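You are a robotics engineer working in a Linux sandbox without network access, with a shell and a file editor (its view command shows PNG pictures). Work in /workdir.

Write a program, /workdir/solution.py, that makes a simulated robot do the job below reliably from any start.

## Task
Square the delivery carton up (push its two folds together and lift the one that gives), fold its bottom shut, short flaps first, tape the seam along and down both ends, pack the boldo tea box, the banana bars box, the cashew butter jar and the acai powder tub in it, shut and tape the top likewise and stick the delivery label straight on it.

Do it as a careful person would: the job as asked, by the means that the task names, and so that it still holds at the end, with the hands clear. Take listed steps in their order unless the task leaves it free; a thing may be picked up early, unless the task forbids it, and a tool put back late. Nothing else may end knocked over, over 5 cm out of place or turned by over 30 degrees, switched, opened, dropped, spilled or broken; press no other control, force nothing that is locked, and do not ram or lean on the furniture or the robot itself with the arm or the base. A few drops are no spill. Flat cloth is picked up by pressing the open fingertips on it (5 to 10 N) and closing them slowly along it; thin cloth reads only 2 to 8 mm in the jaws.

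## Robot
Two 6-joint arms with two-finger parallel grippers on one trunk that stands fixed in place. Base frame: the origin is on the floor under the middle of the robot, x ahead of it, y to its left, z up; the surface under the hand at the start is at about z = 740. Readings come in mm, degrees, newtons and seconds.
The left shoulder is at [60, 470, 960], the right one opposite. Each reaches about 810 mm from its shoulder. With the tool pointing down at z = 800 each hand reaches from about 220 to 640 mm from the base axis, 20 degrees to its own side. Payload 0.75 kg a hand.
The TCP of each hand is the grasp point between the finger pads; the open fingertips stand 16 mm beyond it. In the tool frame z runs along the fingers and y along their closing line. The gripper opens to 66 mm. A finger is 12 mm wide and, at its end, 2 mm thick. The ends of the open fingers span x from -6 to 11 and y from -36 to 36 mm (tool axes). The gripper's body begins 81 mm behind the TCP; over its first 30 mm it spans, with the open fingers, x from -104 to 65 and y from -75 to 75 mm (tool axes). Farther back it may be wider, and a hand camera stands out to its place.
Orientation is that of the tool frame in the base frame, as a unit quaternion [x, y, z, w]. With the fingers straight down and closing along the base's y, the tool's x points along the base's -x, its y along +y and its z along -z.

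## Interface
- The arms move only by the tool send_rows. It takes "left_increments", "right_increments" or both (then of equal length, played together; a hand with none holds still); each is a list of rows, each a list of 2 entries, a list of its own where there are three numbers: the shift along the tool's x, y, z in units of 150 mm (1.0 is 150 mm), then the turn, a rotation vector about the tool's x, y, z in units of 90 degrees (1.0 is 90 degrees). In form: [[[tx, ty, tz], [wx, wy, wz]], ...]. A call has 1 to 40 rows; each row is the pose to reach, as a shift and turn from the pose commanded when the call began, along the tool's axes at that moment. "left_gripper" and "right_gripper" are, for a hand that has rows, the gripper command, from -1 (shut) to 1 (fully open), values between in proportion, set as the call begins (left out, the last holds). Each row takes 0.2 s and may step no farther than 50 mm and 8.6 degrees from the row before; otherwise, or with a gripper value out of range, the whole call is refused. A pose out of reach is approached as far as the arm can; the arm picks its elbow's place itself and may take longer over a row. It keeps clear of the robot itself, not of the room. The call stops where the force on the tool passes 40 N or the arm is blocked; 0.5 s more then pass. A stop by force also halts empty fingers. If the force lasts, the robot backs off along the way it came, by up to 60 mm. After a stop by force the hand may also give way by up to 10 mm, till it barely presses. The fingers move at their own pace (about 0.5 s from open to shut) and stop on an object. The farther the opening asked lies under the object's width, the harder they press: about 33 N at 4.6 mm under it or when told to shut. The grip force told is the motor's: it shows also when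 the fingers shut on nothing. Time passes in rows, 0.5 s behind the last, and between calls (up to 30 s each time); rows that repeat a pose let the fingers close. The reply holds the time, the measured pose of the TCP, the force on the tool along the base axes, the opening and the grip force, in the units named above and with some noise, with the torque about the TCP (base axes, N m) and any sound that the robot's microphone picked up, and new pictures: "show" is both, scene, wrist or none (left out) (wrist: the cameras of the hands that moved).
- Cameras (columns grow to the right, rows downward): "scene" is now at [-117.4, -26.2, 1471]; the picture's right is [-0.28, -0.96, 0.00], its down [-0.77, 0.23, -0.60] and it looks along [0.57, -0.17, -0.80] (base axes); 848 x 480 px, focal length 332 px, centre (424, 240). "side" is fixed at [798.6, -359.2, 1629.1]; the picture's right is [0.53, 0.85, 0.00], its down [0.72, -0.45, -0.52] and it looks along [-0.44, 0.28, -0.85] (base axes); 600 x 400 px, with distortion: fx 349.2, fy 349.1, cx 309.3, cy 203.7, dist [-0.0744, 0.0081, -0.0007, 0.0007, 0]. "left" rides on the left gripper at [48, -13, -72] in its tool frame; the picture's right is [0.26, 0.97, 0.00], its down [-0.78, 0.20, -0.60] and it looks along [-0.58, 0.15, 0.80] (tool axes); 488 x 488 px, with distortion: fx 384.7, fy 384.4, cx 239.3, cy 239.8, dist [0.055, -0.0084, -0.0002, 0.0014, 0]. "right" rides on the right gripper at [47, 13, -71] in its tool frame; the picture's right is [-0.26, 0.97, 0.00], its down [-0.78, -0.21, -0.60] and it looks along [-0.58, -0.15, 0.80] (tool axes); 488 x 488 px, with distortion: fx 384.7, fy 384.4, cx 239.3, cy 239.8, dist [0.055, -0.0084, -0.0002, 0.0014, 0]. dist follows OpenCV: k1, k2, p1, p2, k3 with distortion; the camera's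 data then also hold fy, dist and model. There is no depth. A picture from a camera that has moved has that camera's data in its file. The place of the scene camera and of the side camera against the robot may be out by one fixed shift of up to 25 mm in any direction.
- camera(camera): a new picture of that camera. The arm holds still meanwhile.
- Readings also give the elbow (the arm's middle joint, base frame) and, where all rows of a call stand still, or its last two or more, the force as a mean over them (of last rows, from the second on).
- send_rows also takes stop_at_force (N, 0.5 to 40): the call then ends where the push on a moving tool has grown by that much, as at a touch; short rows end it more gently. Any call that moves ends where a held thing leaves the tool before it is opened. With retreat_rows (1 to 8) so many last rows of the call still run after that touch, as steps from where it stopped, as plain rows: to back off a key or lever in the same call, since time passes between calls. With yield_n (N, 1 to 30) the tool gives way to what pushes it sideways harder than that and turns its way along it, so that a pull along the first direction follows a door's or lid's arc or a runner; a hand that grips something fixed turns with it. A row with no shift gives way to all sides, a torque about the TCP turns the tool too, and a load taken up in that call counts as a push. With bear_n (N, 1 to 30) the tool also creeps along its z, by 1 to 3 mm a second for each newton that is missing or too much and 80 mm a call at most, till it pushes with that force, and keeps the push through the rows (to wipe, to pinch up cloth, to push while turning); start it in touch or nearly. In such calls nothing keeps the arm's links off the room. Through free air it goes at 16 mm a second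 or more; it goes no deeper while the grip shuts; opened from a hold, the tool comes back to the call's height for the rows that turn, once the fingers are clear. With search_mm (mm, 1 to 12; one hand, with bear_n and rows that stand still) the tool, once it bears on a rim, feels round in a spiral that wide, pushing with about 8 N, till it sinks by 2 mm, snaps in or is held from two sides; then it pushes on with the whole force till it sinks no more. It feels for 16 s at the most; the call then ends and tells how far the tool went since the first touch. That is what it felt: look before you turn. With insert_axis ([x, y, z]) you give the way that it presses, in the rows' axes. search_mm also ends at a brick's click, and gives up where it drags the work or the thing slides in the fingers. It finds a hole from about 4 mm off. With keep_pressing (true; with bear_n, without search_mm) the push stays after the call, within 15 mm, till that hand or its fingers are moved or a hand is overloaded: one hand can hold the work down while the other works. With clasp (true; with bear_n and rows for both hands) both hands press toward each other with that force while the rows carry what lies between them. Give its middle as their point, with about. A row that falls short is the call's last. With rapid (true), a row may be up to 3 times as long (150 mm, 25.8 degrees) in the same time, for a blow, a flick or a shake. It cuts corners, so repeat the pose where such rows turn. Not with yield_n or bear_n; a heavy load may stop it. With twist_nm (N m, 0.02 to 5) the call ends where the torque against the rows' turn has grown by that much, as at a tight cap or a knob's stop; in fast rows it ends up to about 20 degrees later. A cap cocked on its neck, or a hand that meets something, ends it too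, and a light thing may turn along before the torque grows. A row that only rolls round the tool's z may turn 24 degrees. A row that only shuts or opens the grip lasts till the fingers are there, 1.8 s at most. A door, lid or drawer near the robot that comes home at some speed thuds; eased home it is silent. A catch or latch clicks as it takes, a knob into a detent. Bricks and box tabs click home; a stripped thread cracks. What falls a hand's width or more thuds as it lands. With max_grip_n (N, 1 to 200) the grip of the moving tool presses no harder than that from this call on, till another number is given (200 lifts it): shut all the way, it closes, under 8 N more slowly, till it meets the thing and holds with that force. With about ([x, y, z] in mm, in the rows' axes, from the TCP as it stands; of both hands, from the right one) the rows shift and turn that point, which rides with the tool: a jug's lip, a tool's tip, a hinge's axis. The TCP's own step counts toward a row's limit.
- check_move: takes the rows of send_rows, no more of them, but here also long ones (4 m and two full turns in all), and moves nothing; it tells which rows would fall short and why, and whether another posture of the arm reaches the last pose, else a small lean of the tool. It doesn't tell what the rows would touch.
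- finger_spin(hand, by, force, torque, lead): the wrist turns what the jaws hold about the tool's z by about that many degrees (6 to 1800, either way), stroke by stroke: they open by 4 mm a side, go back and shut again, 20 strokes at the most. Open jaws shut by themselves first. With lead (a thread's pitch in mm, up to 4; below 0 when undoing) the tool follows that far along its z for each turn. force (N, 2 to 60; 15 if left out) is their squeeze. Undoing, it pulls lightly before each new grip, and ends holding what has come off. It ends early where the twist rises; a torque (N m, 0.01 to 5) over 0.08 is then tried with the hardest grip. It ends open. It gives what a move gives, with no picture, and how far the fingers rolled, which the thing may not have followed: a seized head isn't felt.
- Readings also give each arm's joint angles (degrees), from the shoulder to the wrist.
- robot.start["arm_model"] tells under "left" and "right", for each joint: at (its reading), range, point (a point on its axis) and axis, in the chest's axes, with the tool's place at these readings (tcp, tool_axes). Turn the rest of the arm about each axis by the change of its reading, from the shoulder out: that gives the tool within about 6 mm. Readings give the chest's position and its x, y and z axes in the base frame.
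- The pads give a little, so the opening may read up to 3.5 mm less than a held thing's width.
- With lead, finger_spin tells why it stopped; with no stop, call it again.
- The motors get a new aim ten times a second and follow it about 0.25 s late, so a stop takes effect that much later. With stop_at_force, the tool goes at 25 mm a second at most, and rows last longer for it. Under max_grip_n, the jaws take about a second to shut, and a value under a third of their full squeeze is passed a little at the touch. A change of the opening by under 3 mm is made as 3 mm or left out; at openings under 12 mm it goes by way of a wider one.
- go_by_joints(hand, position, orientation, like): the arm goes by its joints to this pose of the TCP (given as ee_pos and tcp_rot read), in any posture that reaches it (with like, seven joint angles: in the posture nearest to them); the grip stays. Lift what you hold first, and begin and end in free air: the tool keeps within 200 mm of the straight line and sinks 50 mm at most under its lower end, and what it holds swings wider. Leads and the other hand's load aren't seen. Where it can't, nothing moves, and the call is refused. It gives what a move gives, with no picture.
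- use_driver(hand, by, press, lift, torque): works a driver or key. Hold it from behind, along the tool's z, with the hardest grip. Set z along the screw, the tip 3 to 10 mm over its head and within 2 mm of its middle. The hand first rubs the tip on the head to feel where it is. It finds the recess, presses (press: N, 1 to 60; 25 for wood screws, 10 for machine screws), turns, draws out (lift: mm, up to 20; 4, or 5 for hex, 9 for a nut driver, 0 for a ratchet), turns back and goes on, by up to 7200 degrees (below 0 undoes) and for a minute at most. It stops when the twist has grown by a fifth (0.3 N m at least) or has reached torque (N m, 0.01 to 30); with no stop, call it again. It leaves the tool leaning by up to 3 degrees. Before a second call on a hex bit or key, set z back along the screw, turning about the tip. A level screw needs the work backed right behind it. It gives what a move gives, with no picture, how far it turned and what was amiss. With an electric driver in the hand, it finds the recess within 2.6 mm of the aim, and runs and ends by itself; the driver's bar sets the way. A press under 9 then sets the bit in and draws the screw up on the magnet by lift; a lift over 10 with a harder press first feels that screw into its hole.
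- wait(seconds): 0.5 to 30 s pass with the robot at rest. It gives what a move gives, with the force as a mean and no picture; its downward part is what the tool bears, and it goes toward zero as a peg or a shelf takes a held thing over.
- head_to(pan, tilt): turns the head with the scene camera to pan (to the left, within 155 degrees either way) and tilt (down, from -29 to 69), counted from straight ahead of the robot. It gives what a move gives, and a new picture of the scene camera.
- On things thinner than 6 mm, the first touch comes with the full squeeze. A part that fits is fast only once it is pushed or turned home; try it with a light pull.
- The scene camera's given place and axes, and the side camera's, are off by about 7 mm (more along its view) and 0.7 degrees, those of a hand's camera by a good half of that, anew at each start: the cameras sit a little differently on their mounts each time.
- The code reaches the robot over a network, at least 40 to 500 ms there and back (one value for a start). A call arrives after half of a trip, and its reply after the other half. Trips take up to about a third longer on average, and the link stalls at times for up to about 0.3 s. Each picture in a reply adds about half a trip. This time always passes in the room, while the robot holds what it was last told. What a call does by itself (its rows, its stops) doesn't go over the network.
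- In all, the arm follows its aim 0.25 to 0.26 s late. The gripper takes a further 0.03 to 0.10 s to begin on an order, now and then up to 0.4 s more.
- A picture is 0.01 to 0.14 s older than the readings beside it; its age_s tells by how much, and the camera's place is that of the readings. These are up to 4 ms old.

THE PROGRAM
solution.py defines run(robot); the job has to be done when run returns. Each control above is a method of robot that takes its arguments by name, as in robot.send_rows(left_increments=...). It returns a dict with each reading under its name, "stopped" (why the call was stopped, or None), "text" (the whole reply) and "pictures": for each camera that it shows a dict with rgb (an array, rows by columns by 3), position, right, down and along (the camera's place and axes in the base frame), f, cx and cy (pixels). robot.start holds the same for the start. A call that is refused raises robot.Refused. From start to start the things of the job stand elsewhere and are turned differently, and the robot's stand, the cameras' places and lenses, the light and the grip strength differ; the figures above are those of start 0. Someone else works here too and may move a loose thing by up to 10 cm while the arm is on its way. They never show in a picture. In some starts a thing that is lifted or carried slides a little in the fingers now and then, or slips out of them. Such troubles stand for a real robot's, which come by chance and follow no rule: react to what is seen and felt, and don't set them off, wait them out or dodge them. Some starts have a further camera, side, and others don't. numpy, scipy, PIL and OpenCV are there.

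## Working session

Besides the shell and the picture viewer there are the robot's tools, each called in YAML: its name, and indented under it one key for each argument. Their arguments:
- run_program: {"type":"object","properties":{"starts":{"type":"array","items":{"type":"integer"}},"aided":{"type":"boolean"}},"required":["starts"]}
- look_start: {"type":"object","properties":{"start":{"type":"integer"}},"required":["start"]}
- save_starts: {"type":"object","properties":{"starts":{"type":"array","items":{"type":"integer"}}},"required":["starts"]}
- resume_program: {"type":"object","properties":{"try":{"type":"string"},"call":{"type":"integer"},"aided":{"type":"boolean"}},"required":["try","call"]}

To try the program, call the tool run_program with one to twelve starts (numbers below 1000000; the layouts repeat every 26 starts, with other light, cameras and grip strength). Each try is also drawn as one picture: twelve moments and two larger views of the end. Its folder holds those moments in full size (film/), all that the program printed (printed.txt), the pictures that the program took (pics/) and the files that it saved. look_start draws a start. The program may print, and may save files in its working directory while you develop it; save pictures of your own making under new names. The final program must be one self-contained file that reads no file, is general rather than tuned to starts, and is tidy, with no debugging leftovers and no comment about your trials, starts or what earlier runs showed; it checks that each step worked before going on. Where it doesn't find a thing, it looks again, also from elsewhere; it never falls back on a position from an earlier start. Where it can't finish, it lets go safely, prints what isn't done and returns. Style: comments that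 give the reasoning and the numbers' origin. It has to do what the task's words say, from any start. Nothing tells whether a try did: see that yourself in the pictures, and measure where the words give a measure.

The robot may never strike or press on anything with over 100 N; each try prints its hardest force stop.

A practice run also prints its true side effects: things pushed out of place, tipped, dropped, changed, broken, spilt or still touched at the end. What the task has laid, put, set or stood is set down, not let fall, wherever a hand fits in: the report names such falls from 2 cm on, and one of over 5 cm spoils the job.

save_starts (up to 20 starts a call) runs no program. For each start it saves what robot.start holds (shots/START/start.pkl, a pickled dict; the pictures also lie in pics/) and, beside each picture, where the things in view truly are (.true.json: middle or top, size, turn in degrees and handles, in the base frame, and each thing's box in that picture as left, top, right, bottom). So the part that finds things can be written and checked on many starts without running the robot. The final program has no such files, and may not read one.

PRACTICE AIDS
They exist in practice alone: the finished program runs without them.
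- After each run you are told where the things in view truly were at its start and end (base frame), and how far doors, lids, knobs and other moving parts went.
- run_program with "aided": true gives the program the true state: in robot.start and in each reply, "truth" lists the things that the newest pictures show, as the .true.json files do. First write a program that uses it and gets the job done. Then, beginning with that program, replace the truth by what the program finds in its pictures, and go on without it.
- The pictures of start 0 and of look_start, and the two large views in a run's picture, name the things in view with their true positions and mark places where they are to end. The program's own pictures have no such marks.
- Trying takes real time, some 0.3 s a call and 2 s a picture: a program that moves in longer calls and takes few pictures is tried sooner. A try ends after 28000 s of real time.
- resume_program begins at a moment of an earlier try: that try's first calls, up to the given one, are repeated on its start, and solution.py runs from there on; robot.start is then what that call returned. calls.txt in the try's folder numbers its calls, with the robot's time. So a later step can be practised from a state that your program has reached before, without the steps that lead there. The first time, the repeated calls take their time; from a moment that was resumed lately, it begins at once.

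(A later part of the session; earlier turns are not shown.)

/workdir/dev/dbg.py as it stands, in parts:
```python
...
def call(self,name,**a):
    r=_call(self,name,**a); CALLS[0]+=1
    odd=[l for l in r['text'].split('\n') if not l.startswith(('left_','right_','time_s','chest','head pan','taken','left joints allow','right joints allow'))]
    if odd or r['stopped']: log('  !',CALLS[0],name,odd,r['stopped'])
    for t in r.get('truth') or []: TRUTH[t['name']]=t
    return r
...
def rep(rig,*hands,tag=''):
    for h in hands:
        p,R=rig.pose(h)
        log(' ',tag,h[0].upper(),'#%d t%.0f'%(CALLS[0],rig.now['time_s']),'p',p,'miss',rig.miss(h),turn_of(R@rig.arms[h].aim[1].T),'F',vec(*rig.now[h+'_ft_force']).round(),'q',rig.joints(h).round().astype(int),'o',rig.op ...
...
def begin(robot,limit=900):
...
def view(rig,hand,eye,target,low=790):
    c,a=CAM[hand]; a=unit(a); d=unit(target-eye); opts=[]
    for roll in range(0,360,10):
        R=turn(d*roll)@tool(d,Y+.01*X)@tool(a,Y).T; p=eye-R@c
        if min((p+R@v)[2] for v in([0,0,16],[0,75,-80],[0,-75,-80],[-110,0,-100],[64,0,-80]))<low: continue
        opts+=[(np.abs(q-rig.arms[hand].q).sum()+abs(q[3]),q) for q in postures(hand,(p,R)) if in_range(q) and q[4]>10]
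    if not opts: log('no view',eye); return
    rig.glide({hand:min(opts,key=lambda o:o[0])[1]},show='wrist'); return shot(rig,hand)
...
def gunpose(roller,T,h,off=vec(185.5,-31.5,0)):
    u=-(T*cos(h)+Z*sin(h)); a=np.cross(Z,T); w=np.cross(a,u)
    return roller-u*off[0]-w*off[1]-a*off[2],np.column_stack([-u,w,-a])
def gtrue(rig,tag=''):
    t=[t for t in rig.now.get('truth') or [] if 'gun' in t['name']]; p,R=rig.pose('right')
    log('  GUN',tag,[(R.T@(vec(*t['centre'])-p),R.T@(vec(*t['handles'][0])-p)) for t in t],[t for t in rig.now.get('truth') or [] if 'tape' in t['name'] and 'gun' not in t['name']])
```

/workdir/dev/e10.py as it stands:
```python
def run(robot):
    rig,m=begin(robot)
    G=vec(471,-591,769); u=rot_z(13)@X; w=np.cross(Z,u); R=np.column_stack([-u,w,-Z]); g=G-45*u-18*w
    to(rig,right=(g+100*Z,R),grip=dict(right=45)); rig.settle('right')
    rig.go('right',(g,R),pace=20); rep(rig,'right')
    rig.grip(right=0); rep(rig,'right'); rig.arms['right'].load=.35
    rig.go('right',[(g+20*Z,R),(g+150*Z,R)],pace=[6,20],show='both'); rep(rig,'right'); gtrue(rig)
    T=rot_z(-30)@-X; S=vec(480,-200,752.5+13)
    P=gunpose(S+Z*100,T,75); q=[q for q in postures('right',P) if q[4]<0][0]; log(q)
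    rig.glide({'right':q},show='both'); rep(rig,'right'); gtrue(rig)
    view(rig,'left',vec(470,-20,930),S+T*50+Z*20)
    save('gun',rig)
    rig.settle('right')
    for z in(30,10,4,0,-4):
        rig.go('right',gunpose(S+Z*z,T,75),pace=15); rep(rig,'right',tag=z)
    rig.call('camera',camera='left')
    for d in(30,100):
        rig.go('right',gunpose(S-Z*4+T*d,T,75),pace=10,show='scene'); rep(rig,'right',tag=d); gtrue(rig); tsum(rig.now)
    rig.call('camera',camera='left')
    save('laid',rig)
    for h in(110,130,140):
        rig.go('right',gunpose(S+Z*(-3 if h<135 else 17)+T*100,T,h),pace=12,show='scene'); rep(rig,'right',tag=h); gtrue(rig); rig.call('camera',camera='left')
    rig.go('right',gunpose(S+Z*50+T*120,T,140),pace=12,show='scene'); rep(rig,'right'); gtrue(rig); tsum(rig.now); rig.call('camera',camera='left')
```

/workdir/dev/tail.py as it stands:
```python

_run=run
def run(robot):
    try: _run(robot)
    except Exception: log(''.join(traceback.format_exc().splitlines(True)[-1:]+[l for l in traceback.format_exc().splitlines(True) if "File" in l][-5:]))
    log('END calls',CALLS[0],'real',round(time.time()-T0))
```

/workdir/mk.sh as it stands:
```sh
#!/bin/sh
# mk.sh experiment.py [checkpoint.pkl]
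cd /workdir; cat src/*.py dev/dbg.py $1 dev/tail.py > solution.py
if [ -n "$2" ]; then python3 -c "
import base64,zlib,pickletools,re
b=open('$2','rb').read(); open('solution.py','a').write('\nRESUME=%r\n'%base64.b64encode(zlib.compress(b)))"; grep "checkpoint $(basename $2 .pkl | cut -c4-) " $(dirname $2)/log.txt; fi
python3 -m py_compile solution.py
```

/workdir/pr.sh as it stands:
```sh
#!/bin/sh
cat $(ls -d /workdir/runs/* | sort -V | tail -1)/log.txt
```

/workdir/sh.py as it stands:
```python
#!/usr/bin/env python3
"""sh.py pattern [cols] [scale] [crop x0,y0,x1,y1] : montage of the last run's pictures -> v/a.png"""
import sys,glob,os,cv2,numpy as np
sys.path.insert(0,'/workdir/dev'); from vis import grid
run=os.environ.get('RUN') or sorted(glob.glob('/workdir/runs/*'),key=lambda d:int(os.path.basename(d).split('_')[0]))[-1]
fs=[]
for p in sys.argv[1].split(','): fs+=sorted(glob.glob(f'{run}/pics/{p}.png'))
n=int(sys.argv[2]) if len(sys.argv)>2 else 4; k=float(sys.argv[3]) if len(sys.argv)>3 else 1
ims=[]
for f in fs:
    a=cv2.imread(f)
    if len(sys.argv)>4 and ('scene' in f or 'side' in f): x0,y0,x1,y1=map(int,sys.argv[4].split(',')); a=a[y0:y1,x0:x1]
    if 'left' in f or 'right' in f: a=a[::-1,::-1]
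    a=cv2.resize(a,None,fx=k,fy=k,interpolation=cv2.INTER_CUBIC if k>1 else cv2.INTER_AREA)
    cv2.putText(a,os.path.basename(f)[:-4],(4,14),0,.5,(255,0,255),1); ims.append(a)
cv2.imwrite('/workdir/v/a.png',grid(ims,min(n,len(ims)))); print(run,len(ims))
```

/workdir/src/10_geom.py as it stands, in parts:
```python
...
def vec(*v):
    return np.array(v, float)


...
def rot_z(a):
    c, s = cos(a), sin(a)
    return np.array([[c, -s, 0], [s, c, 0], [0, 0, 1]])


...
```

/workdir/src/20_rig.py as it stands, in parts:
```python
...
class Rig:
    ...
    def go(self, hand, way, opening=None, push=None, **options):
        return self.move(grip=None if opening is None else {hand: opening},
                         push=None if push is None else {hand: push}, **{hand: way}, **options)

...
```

View /workdir/v/a.png

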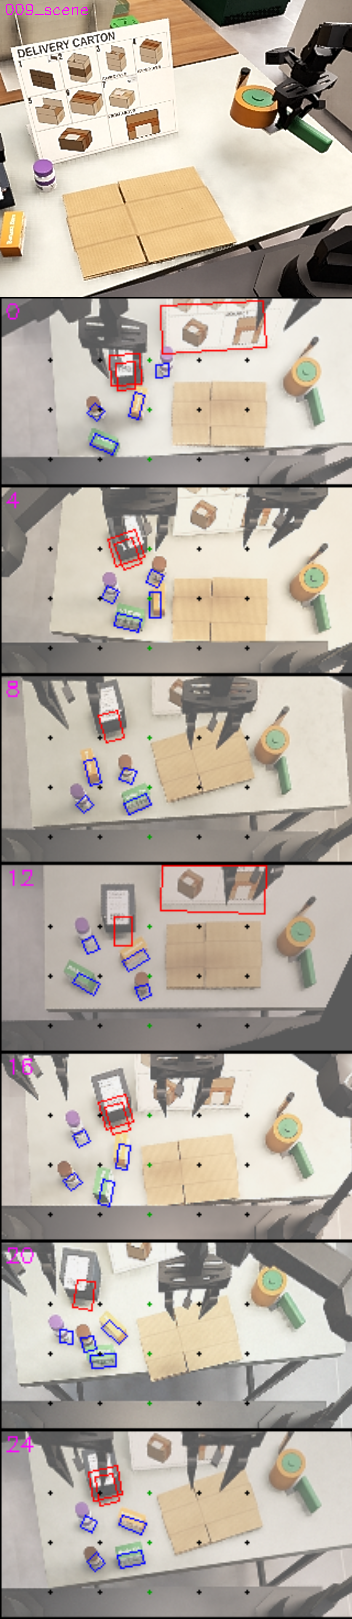

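```bash
cd /workdir; sed -i "s/if q\[4\]<0\]\[0\]/if q[4]>0][0]/" dev/e10.py; ./mk.sh dev/e10.py
```

```text
(no output)
```

run_program:
  starts: [0]
  aided: true

```text
start 0: the program ran to its end; ended at 39 s after 27 calls; force stops 0; side effects: ord gun is still touched; picture: runs/020_start0/film.png
truly, at the start (base frame, mm): boldo tea box middle [259.0, 185.0, 770.0], turned 67.0 degrees; delivery carton inside top [339.0, -188.0, 818.0], turned -92.0 degrees; banana bars box middle [415.0, 50.0, 761.0], turned -15.0 degrees; cashew butter jar middle [389.0, 217.0, 773.0], turned 52.0 degrees; acai powder tub middle [558.0, -55.0, 777.0], turned 93.0 degrees; delivery label middle [535.0, 95.0, 815.0], turned -87.0 degrees; label feeder middle [561.0, 96.0, 777.0], turned -87.0 degrees; delivery carton back wall middle [379.0, -339.0, 751.0], turned to 178.0 degrees (shut 90.0, open 0.0); delivery carton back top flap middle [467.0, -342.0, 751.0], turned to 0.0 degrees (shut 90.0, open 0.0); delivery carton back bottom flap middle [290.0, -336.0, 751.0], turned to 0.0 degrees (shut 90.0, open 0.0); delivery carton left bottom flap middle [300.0, -152.0, 748.0], turned to 0.0 degrees (shut 90.0, open 0.0); delivery carton left wall middle [385.0, -154.0, 748.0], turned to 2.0 degrees (shut 90.0, open 0.0); delivery carton front top flap middle [472.0, -193.0, 742.0], turned to 0.0 degrees (shut 90.0, open 0.0); delivery carton front bottom flap middle [295.0, -187.0, 742.0], turned to 0.0 degrees (shut 90.0, open 0.0); delivery carton left top flap middle [470.0, -157.0, 748.0], turned to 0.0 degrees (shut 90.0, open 0.0); leaflet middle [736.0, -259.0, 873.0], turned -87.0 degrees
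truly, at the end (base frame, mm): delivery carton middle [384.0, -190.0, 742.0], turned -92.0 degrees; boldo tea box middle [259.0, 185.0, 770.0], turned 67.0 degrees; delivery carton inside top [339.0, -188.0, 819.0], turned -92.0 degrees; banana bars box middle [415.0, 50.0, 761.0], turned -15.0 degrees; cashew butter jar middle [389.0, 217.0, 773.0], turned 52.0 degrees; acai powder tub middle [558.0, -55.0, 777.0], turned 93.0 degrees; delivery label middle [535.0, 95.0, 815.0], turned -87.0 degrees; green tape gun middle [497.0, -214.0, 867.0], turned 148.0 degrees; delivery carton left top flap middle [470.0, -157.0, 748.0], turned to 0.4 degrees (shut 90.0, open 0.0); delivery carton left wall middle [385.0, -154.0, 748.0], turned to 2.0 degrees (shut 90.0, open 0.0); delivery carton front top flap middle [472.0, -193.0, 742.0], turned to -0.0 degrees (shut 90.0, open 0.0); delivery carton back top flap middle [467.0, -342.0, 751.0], turned to 0.0 degrees (shut 90.0, open 0.0); delivery carton left bottom flap middle [300.0, -152.0, 748.0], turned to 0.0 degrees (shut 90.0, open 0.0); label feeder middle [561.0, 96.0, 777.0], turned -87.0 degrees; leaflet middle [736.0, -259.0, 873.0], turned -87.0 degrees; delivery carton front bottom flap middle [295.0, -187.0, 742.0], turned to 0.0 degrees (shut 90.0, open 0.0)
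truly, parts that move: delivery carton back wall turns from 90 (shut) to 0 (open) degrees: 178 at the start, 178 to 178 on the way, 178 at the end; delivery carton back top flap turns from 90 (shut) to 0 (open) degrees: 0 at the start, 0 to 0 on the way, 0 at the end; delivery carton back bottom flap turns from 90 (shut) to 0 (open) degrees: 0 at the start, 0 to 0 on the way, 0 at the end; delivery carton left bottom flap turns from 90 (shut) to 0 (open) degrees: 0 at the start, 0 to 0 on the way, 0 at the end; delivery carton left wall turns from 90 (shut) to 0 (open) degrees: 2 at the start, 2 to 2 on the way, 2 at the end; delivery carton front top flap turns from 90 (shut) to 0 (open) degrees: 0 at the start, 0 to 0 on the way, -0 at the end; delivery carton front bottom flap turns from 90 (shut) to 0 (open) degrees: 0 at the start, 0 to 0 on the way, 0 at the end; delivery carton left top flap turns from 90 (shut) to 0 (open) degrees: 0 at the start, 0 to 0.4 on the way, 0.4 at the end
```

```bash
cd /workdir; ./pr.sh; ./sh.py '0[1-9]?_left' 4 .7
```

```text
   R #5 t7 p [ 430.6 -618.2  768.4] miss [-0.6  0.4 -0.6] [ 0.   0.3 -0.1] F [ 1. -1.  3.] q [-22  30 109   0  42 -34] o 45.0
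   R #6 t8 p [ 430.4 -618.4  767.5] miss [-0.8  0.3 -1.5] [-0.1  0.1  0.2] F [ 4. -2.  7.] q [-22  30 109   0  42 -35] o 21.7
   R #7 t11 p [ 428.3 -615.6  916.3] miss [-2.9  3.  -2.7] [0.  0.5 0.2] F [  2.  -1. -11.] q [-21  13 102   0  66 -35] o 21.7
  GUN  [(array([-45.2,  14.7,  -1.1]), array([48.4, -3.4, -1.3]))] []
[ 19.1   7.1 124.  127.3  55.3  21.8]
   R #8 t16 p [ 463.5 -190.7 1048.7] miss [-1.3  0.5 -4.2] [-0.3  1.3  0.2] F [ 12.   3. -10.] q [ 19   7 124 127  55  23] o 21.7
  GUN  [(array([-45.1,  20.9,  -2.6]), array([48.1,  2.6, -4. ]))] []
== checkpoint gun call 9 t 21.4 real 47
  30 R #11 t24 p [ 465.1 -191.9  982.8] miss [ 0.4 -0.7 -0.1] [ 0.3  0.3 -0.4] F [2. 0. 1.] q [ 19  18 127 134  64  10] o 21.7
  10 R #12 t25 p [ 464.5 -190.7  962. ] miss [-0.2  0.6 -0.8] [ 0.2  0.5 -0.1] F [2. 0. 1.] q [ 19  21 127 135  67   7] o 21.7
  4 R #13 t26 p [ 464.2 -190.5  956.7] miss [-0.6  0.7 -0.1] [ 0.3  0.4 -0. ] F [ 1. -1.  1.] q [ 19  22 127 135  67   7] o 21.7
  0 R #14 t27 p [ 464.5 -190.7  952.7] miss [-0.3  0.5 -0.1] [ 0.2  0.5 -0.1] F [ 2. -0.  2.] q [ 19  23 127 135  68   6] o 21.7
  -4 R #15 t27 p [ 464.6 -190.7  952.5] miss [-0.2  0.5  3.7] [ 0.5  0.1 -0.1] F [-1. -0.  4.] q [ 19  23 127 136  68   6] o 21.7
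  30 R #17 t29 p [ 438.5 -177.3  951.9] miss [-0.3 -1.1  3.1] [ 0.3 -0.3 -0. ] F [  9.   3. -10.] q [ 23  22 131 140  69   2] o 21.7
  GUN  [(array([-44.9,  20.8,  -2.3]), array([48. ,  2.9, -3.8]))] []
  TRUE  in[339, -188, 818] y-92 C[384, -190, 742] y-92 tilt0 W=2 B:l0,r?,f0,b? T:l0,r?,f0,b0 
  100 R #18 t31 p [ 378.6 -142.2  951.1] miss [ 0.4 -1.   2.2] [ 0.2 -0.2 -0.3] F [  8.   4. -11.] q [ 35  18 139 154  70  -5] o 21.7
  GUN  [(array([-44.9,  20.3,  -1.4]), array([48. ,  2.3, -3.2]))] []
  TRUE  in[339, -188, 818] y-92 C[384, -190, 742] y-92 tilt0 W=2 B:l0,r?,f0,b? T:l0,r?,f0,b0 
== checkpoint laid call 19 t 30.9 real 73
  110 R #20 t34 p [ 472.6 -197.1  925.7] miss [-1.4 -0.5 -0.3] [0.4 0.5 0.1] F [-8. -1.  2.] q [ 18  29 125 135  71  39] o 21.7
  GUN  [(array([-43.4,  20.2,  -1.4]), array([50. ,  1.4, -4. ]))] []
  130 R #22 t36 p [ 515.2 -220.8  885.4] miss [-2.4  0.9  1.1] [ 0.1 -0.2  0.1] F [-8. -1.  3.] q [ 12  39 116 129  74  59] o 21.7
  GUN  [(array([-43.2,  19.2,  -2.1]), array([50.2,  1.4, -4. ]))] []
  140 R #24 t37 p [ 534.8 -232.4  879.1] miss [ 0.8 -1.2  1.4] [ 0.3 -0.4 -0.1] F [-8. -2.  6.] q [ 10  42 111 127  73  71] o 21.7
  GUN  [(array([-42.5,  17.9,  -1.6]), array([50.3,  0.6, -4.5]))] []
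   R #26 t39 p [ 515.8 -222.3  909.1] miss [-0.9 -1.1 -1.5] [-0.8 -0.7 -0.2] F [  9.   1. -14.] q [ 12  35 117 128  71  71] o 21.7
  GUN  [(array([-43. ,  18.4,  -2. ]), array([50.5,  0.4, -4.1]))] []
  TRUE  in[339, -188, 819] y-92 C[384, -190, 742] y-92 tilt0 W=2 B:l0,r?,f0,b? T:l0,r?,f0,b0 
END calls 27 real 100
/workdir/runs/020_start0 7
```

View /workdir/v/a.png

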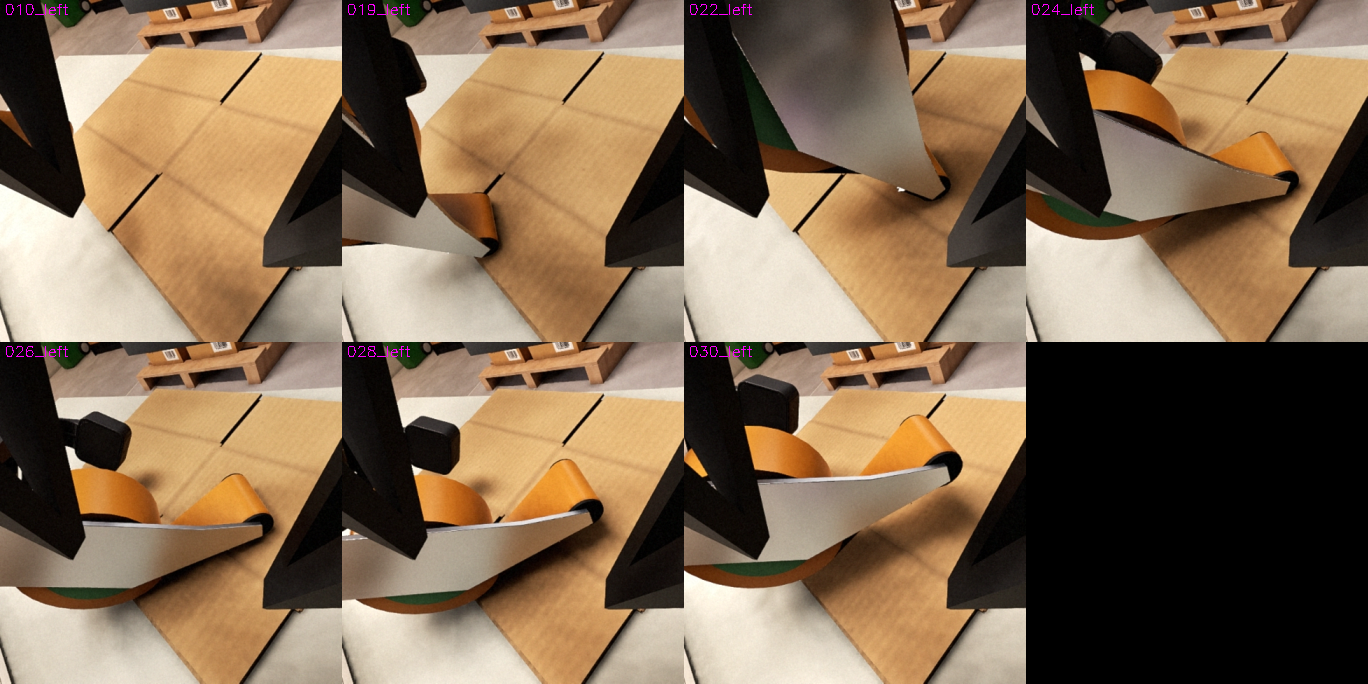

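```bash
cd /workdir; cat > dev/e11.py <<'E'
def run(robot):
    rig,m=begin(robot)
    T=rot_z(-30)@-X; S=vec(415,-205,752+13)
    for h,F in((75,8),(75,16),(55,10),(110,10),(125,10)):
        rig.go('right',[gunpose(S+Z*30,T,h),gunpose(S,T,h)],pace=[45,10])
        rig.go('right',gunpose(S-2*Z,T,h),push=-Z*F,rest=3); rep(rig,'right',tag=(h,F))
        rig.go('right',gunpose(S-2*Z+T*40,T,h),push=-Z*F,pace=10); rep(rig,'right')
        rig.go('right',gunpose(S+30*Z+T*60,T,h),pace=15); gtrue(rig); rig.call('camera',camera='left')
E
./mk.sh dev/e11.py runs/020_start0/ck_gun.pkl
```

```text
== checkpoint gun call 9 t 21.4 real 47
```

resume_program:
  try: "020_start0"
  call: 9
  aided: true

```text
start 0: the program ran to its end; ended at 53 s after 25 calls; force stops 0; side effects: ord gun is still touched; picture: runs/021_start0/film.png
truly, at the start (base frame, mm): boldo tea box middle [259.0, 185.0, 770.0], turned 67.0 degrees; delivery carton inside top [339.0, -188.0, 818.0], turned -92.0 degrees; banana bars box middle [415.0, 50.0, 761.0], turned -15.0 degrees; cashew butter jar middle [389.0, 217.0, 773.0], turned 52.0 degrees; acai powder tub middle [558.0, -55.0, 777.0], turned 93.0 degrees; delivery label middle [535.0, 95.0, 815.0], turned -87.0 degrees; label feeder middle [561.0, 96.0, 777.0], turned -87.0 degrees; delivery carton back wall middle [379.0, -339.0, 751.0], turned to 178.0 degrees (shut 90.0, open 0.0); delivery carton back top flap middle [467.0, -342.0, 751.0], turned to 0.0 degrees (shut 90.0, open 0.0); delivery carton back bottom flap middle [290.0, -336.0, 751.0], turned to 0.0 degrees (shut 90.0, open 0.0); delivery carton left bottom flap middle [300.0, -152.0, 748.0], turned to 0.0 degrees (shut 90.0, open 0.0);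 delivery carton left wall middle [385.0, -154.0, 748.0], turned to 2.0 degrees (shut 90.0, open 0.0); delivery carton front top flap middle [472.0, -193.0, 742.0], turned to 0.0 degrees (shut 90.0, open 0.0); delivery carton front bottom flap middle [295.0, -187.0, 742.0], turned to 0.0 degrees (shut 90.0, open 0.0); delivery carton left top flap middle [470.0, -157.0, 748.0], turned to 0.0 degrees (shut 90.0, open 0.0); leaflet middle [736.0, -259.0, 873.0], turned -87.0 degrees
truly, at the end (base frame, mm): delivery carton middle [384.0, -190.0, 742.0], turned -92.0 degrees; boldo tea box middle [259.0, 185.0, 770.0], turned 67.0 degrees; delivery carton inside top [339.0, -188.0, 818.0], turned -92.0 degrees; banana bars box middle [415.0, 50.0, 761.0], turned -15.0 degrees; cashew butter jar middle [389.0, 217.0, 773.0], turned 52.0 degrees; acai powder tub middle [558.0, -55.0, 777.0], turned 93.0 degrees; delivery label middle [535.0, 95.0, 815.0], turned -87.0 degrees; green tape gun middle [467.0, -239.0, 880.0], turned 152.0 degrees; delivery carton left top flap middle [470.0, -157.0, 748.0], turned to 0.0 degrees (shut 90.0, open 0.0); delivery carton left wall middle [385.0, -155.0, 748.0], turned to 2.0 degrees (shut 90.0, open 0.0); delivery carton front top flap middle [472.0, -193.0, 742.0], turned to 0.0 degrees (shut 90.0, open 0.0); delivery carton back top flap middle [467.0, -342.0, 751.0], turned to 0.0 degrees (shut 90.0, open 0.0); delivery carton left bottom flap middle [300.0, -152.0, 748.0], turned to 0.0 degrees (shut 90.0, open 0.0); delivery carton back wall middle [379.0, -339.0, 751.0], turned to 178.0 degrees (shut 90.0, open 0.0); label feeder middle [561.0, 96.0, 777.0], turned -87.0 degrees; delivery carton front bottom flap middle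 [295.0, -187.0, 742.0], turned to 0.0 degrees (shut 90.0, open 0.0)
truly, parts that move: delivery carton back wall turns from 90 (shut) to 0 (open) degrees: 178 at the start, 178 to 178 on the way, 178 at the end; delivery carton back top flap turns from 90 (shut) to 0 (open) degrees: 0 at the start, 0 to 0 on the way, 0 at the end; delivery carton back bottom flap turns from 90 (shut) to 0 (open) degrees: 0 at the start, 0 to 0 on the way, 0 at the end; delivery carton left bottom flap turns from 90 (shut) to 0 (open) degrees: 0 at the start, 0 to 0 on the way, 0 at the end; delivery carton left wall turns from 90 (shut) to 0 (open) degrees: 2 at the start, 2 to 2 on the way, 2 at the end; delivery carton front top flap turns from 90 (shut) to 0 (open) degrees: 0 at the start, 0 to 0 on the way, 0 at the end; delivery carton front bottom flap turns from 90 (shut) to 0 (open) degrees: 0 at the start, 0 to 0 on the way, 0 at the end; delivery carton left top flap turns from 90 (shut) to 0 (open) degrees: 0 at the start, 0 to 0 on the way, 0 at the end
```

```bash
cd /workdir; ./pr.sh; ./sh.py '0[1-9]?_left' 3 .8
```

```text
  (75, 8) R #11 t25 p [ 398.4 -196.5  952.8] miss [-1.3 -0.3  2.4] [ 0.5  0.1 -0.1] F [-5. -2.  9.] q [ 23  17 141 141  73  -1] o 21.7
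   R #12 t26 p [ 366.4 -177.8  952.2] miss [ 1.3 -1.6  1.8] [-0.3 -0.5 -0.4] F [ 7.  2. -4.] q [ 30  15 145 149  73  -6] o 21.7
  GUN  [(array([-45.7,  20.7,  -1.8]), array([47.4,  1.9, -2.8]))] []
  (75, 16) R #16 t31 p [ 400.  -195.4  952.5] miss [0.2 0.8 2.2] [ 0.4  0.6 -0.3] F [-2. -1. 14.] q [ 23  17 140 141  72   0] o 21.7
   R #17 t32 p [ 365.9 -178.5  951.3] miss [ 0.8 -2.3  0.9] [-1.3 -1.4 -0.7] F [8. 5. 4.] q [ 30  15 145 150  72  -7] o 21.7
  GUN  [(array([-45.2,  20.2,  -3.4]), array([47.9,  2.6, -1.9]))] []
  (55, 10) R #21 t37 p [ 342.1 -163.4  930.9] miss [-3.1  1.3 -2.1] [-1.4 -1.8  0.4] F [-4. -2. 11.] q [ 36  19 147 155  77 -32] o 21.7
   R #22 t38 p [ 310.6 -146.   930.7] miss [ 0.  -1.3 -2.3] [-1.9 -1.4 -0.2] F [ 5.  4. -6.] q [ 45  18 150 165  77 -34] o 21.7
  GUN  [(array([-46.1,  20.3,  -3. ]), array([46.7,  1.4, -2.3]))] []
  (110, 10) R #26 t44 p [ 495.8 -252.8  921.8] miss [ 0.2 -1.3 -4.7] [ 0.8  2.7 -0.6] F [-6. -1.  4.] q [  8  30 123 125  73  45] o 21.7
   R #27 t45 p [ 460.8 -232.2  921.4] miss [-0.1 -0.7 -5.2] [ 0.2  2.8 -0.7] F [ 7.  1. -7.] q [ 12  27 130 130  73  40] o 21.7
  GUN  [(array([-43. ,  19.1,  -3. ]), array([50. ,  2.7, -2.4]))] []
  (125, 10) R #31 t50 p [ 529.5 -273.9  889.2] miss [ 0.  -2.8 -7.6] [ 0.8  2.7 -0.7] F [-8. -0.  5.] q [  4  38 115 121  74  61] o 21.7
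   R #32 t51 p [ 494.4 -253.1  889.4] miss [-0.4 -2.  -7.5] [-0.2  2.9 -0.4] F [  9.   0. -10.] q [  8  35 122 125  75  56] o 21.7
  GUN  [(array([-43.2,  18.9,  -3.1]), array([51. ,  2. , -2.9]))] []
END calls 34 real 126
/workdir/runs/021_start0 6
```

View /workdir/v/a.png

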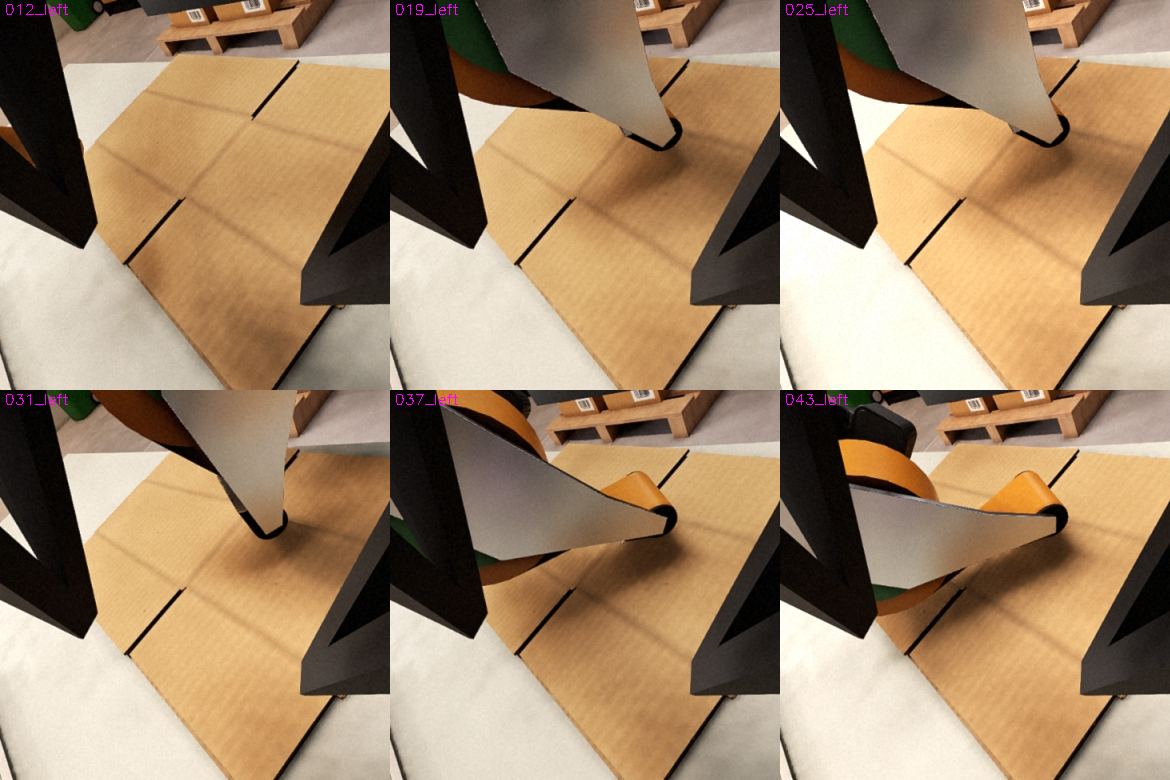

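```bash
cd /workdir; cat > dev/e11.py <<'E'
def run(robot):
    rig,m=begin(robot)
    T=rot_z(-2)@-X; S=vec(385,-154,750+13)
    view(rig,'left',vec(400,20,930),S+T*30)
    for h,F in((75,10),(50,10),(115,10)):
        rig.go('right',[gunpose(S+Z*30,T,h),gunpose(S,T,h)],pace=[45,10])
        rig.go('right',gunpose(S-2*Z,T,h),push=-Z*F,rest=3); rep(rig,'right',tag=(h,F))
        rig.go('right',gunpose(S-2*Z+T*40,T,h),push=-Z*F,pace=10); rep(rig,'right')
        rig.go('right',gunpose(S+30*Z+T*60,T,h),pace=15); rig.call('camera',camera='left')
E
./mk.sh dev/e11.py runs/020_start0/ck_gun.pkl
```

```text
== checkpoint gun call 9 t 21.4 real 47
```

resume_program:
  try: "020_start0"
  call: 9
  aided: true

```text
start 0: the program ran to its end; ended at 43 s after 16 calls; force stops 0; side effects: ord gun is still touched; picture: runs/022_start0/film.png
truly, at the start (base frame, mm): boldo tea box middle [259.0, 185.0, 770.0], turned 67.0 degrees; delivery carton inside top [339.0, -188.0, 818.0], turned -92.0 degrees; banana bars box middle [415.0, 50.0, 761.0], turned -15.0 degrees; cashew butter jar middle [389.0, 217.0, 773.0], turned 52.0 degrees; acai powder tub middle [558.0, -55.0, 777.0], turned 93.0 degrees; delivery label middle [535.0, 95.0, 815.0], turned -87.0 degrees; label feeder middle [561.0, 96.0, 777.0], turned -87.0 degrees; delivery carton back wall middle [379.0, -339.0, 751.0], turned to 178.0 degrees (shut 90.0, open 0.0); delivery carton back top flap middle [467.0, -342.0, 751.0], turned to 0.0 degrees (shut 90.0, open 0.0); delivery carton back bottom flap middle [290.0, -336.0, 751.0], turned to 0.0 degrees (shut 90.0, open 0.0); delivery carton left bottom flap middle [300.0, -152.0, 748.0], turned to 0.0 degrees (shut 90.0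, open 0.0); delivery carton left wall middle [385.0, -154.0, 748.0], turned to 2.0 degrees (shut 90.0, open 0.0); delivery carton front top flap middle [472.0, -193.0, 742.0], turned to 0.0 degrees (shut 90.0, open 0.0); delivery carton front bottom flap middle [295.0, -187.0, 742.0], turned to 0.0 degrees (shut 90.0, open 0.0); delivery carton left top flap middle [470.0, -157.0, 748.0], turned to 0.0 degrees (shut 90.0, open 0.0); leaflet middle [736.0, -259.0, 873.0], turned -87.0 degrees
truly, at the end (base frame, mm): delivery carton middle [384.0, -190.0, 742.0], turned -92.0 degrees; boldo tea box middle [259.0, 185.0, 770.0], turned 67.0 degrees; delivery carton inside top [339.0, -188.0, 818.0], turned -92.0 degrees; banana bars box middle [415.0, 50.0, 761.0], turned -15.0 degrees; cashew butter jar middle [389.0, 217.0, 773.0], turned 52.0 degrees; acai powder tub middle [558.0, -55.0, 777.0], turned 93.0 degrees; delivery label middle [535.0, 95.0, 815.0], turned -87.0 degrees; green tape gun middle [429.0, -158.0, 898.0], turned 176.0 degrees; delivery carton left wall middle [385.0, -154.0, 748.0], turned to 2.0 degrees (shut 90.0, open 0.0); delivery carton left bottom flap middle [300.0, -152.0, 748.0], turned to 0.0 degrees (shut 90.0, open 0.0); delivery carton left top flap middle [470.0, -157.0, 748.0], turned to 0.0 degrees (shut 90.0, open 0.0); delivery carton front top flap middle [472.0, -193.0, 742.0], turned to 0.0 degrees (shut 90.0, open 0.0); delivery carton front bottom flap middle [295.0, -187.0, 742.0], turned to 0.0 degrees (shut 90.0, open 0.0); label feeder middle [561.0, 96.0, 777.0], turned -87.0 degrees; delivery carton back top flap middle [467.0, -342.0, 751.0], turned to 0.0 degrees (shut 90.0, open 0.0); delivery carton back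 wall middle [379.0, -339.0, 751.0], turned to 178.0 degrees (shut 90.0, open 0.0)
truly, parts that move: delivery carton back wall turns from 90 (shut) to 0 (open) degrees: 178 at the start, 178 to 178 on the way, 178 at the end; delivery carton back top flap turns from 90 (shut) to 0 (open) degrees: 0 at the start, 0 to 0 on the way, 0 at the end; delivery carton back bottom flap turns from 90 (shut) to 0 (open) degrees: 0 at the start, 0 to 0 on the way, 0 at the end; delivery carton left bottom flap turns from 90 (shut) to 0 (open) degrees: 0 at the start, 0 to 0 on the way, 0 at the end; delivery carton left wall turns from 90 (shut) to 0 (open) degrees: 2 at the start, 2 to 2 on the way, 2 at the end; delivery carton front top flap turns from 90 (shut) to 0 (open) degrees: 0 at the start, 0 to 0 on the way, 0 at the end; delivery carton front bottom flap turns from 90 (shut) to 0 (open) degrees: 0 at the start, 0 to 0 on the way, 0 at the end; delivery carton left top flap turns from 90 (shut) to 0 (open) degrees: 0 at the start, 0 to 0 on the way, 0 at the end
```

```bash
cd /workdir; ./pr.sh; ./sh.py '0[2-9]?_left' 3 .8
```

```text
  (75, 10) R #12 t26 p [ 367.1 -152.4  951.1] miss [-0.3  1.   2.8] [ 0.4  0.7 -0.2] F [-4. -1. 15.] q [ 22  24 127 111  79  13] o 21.7
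   R #13 t28 p [ 330.3 -151.7  950.9] miss [2.9 0.3 2.6] [-0.2 -1.3 -0.5] F [ 6.  2. -2.] q [ 24  20 135 115  79   7] o 21.7
  (50, 10) R #17 t33 p [ 289.1 -150.2  921.5] miss [-0.9  0.4 -1.8] [-0.4 -2.3  0.2] F [-3. -2.  7.] q [ 28  23 141 119  82 -29] o 21.7
   R #18 t34 p [ 250.7 -150.5  921.7] miss [ 0.7 -1.2 -1.6] [-0.8 -2.2 -0.3] F [ 5.  3. -6.] q [ 33  21 148 125  83 -34] o 21.7
  (115, 10) R #22 t40 p [ 493.8 -159.1  910.7] miss [ 1.9 -1.4 -5.1] [-0.2  3.2 -0.8] F [-7. -2.  6.] q [ 15  42  98 103  79  67] o 21.7
   R #23 t41 p [ 452.5 -157.5  911.4] miss [ 0.6 -1.1 -4.4] [-0.7  2.8 -0.7] F [10.  3. -8.] q [ 16  38 108 106  79  61] o 21.7
END calls 25 real 72
/workdir/runs/022_start0 3
```

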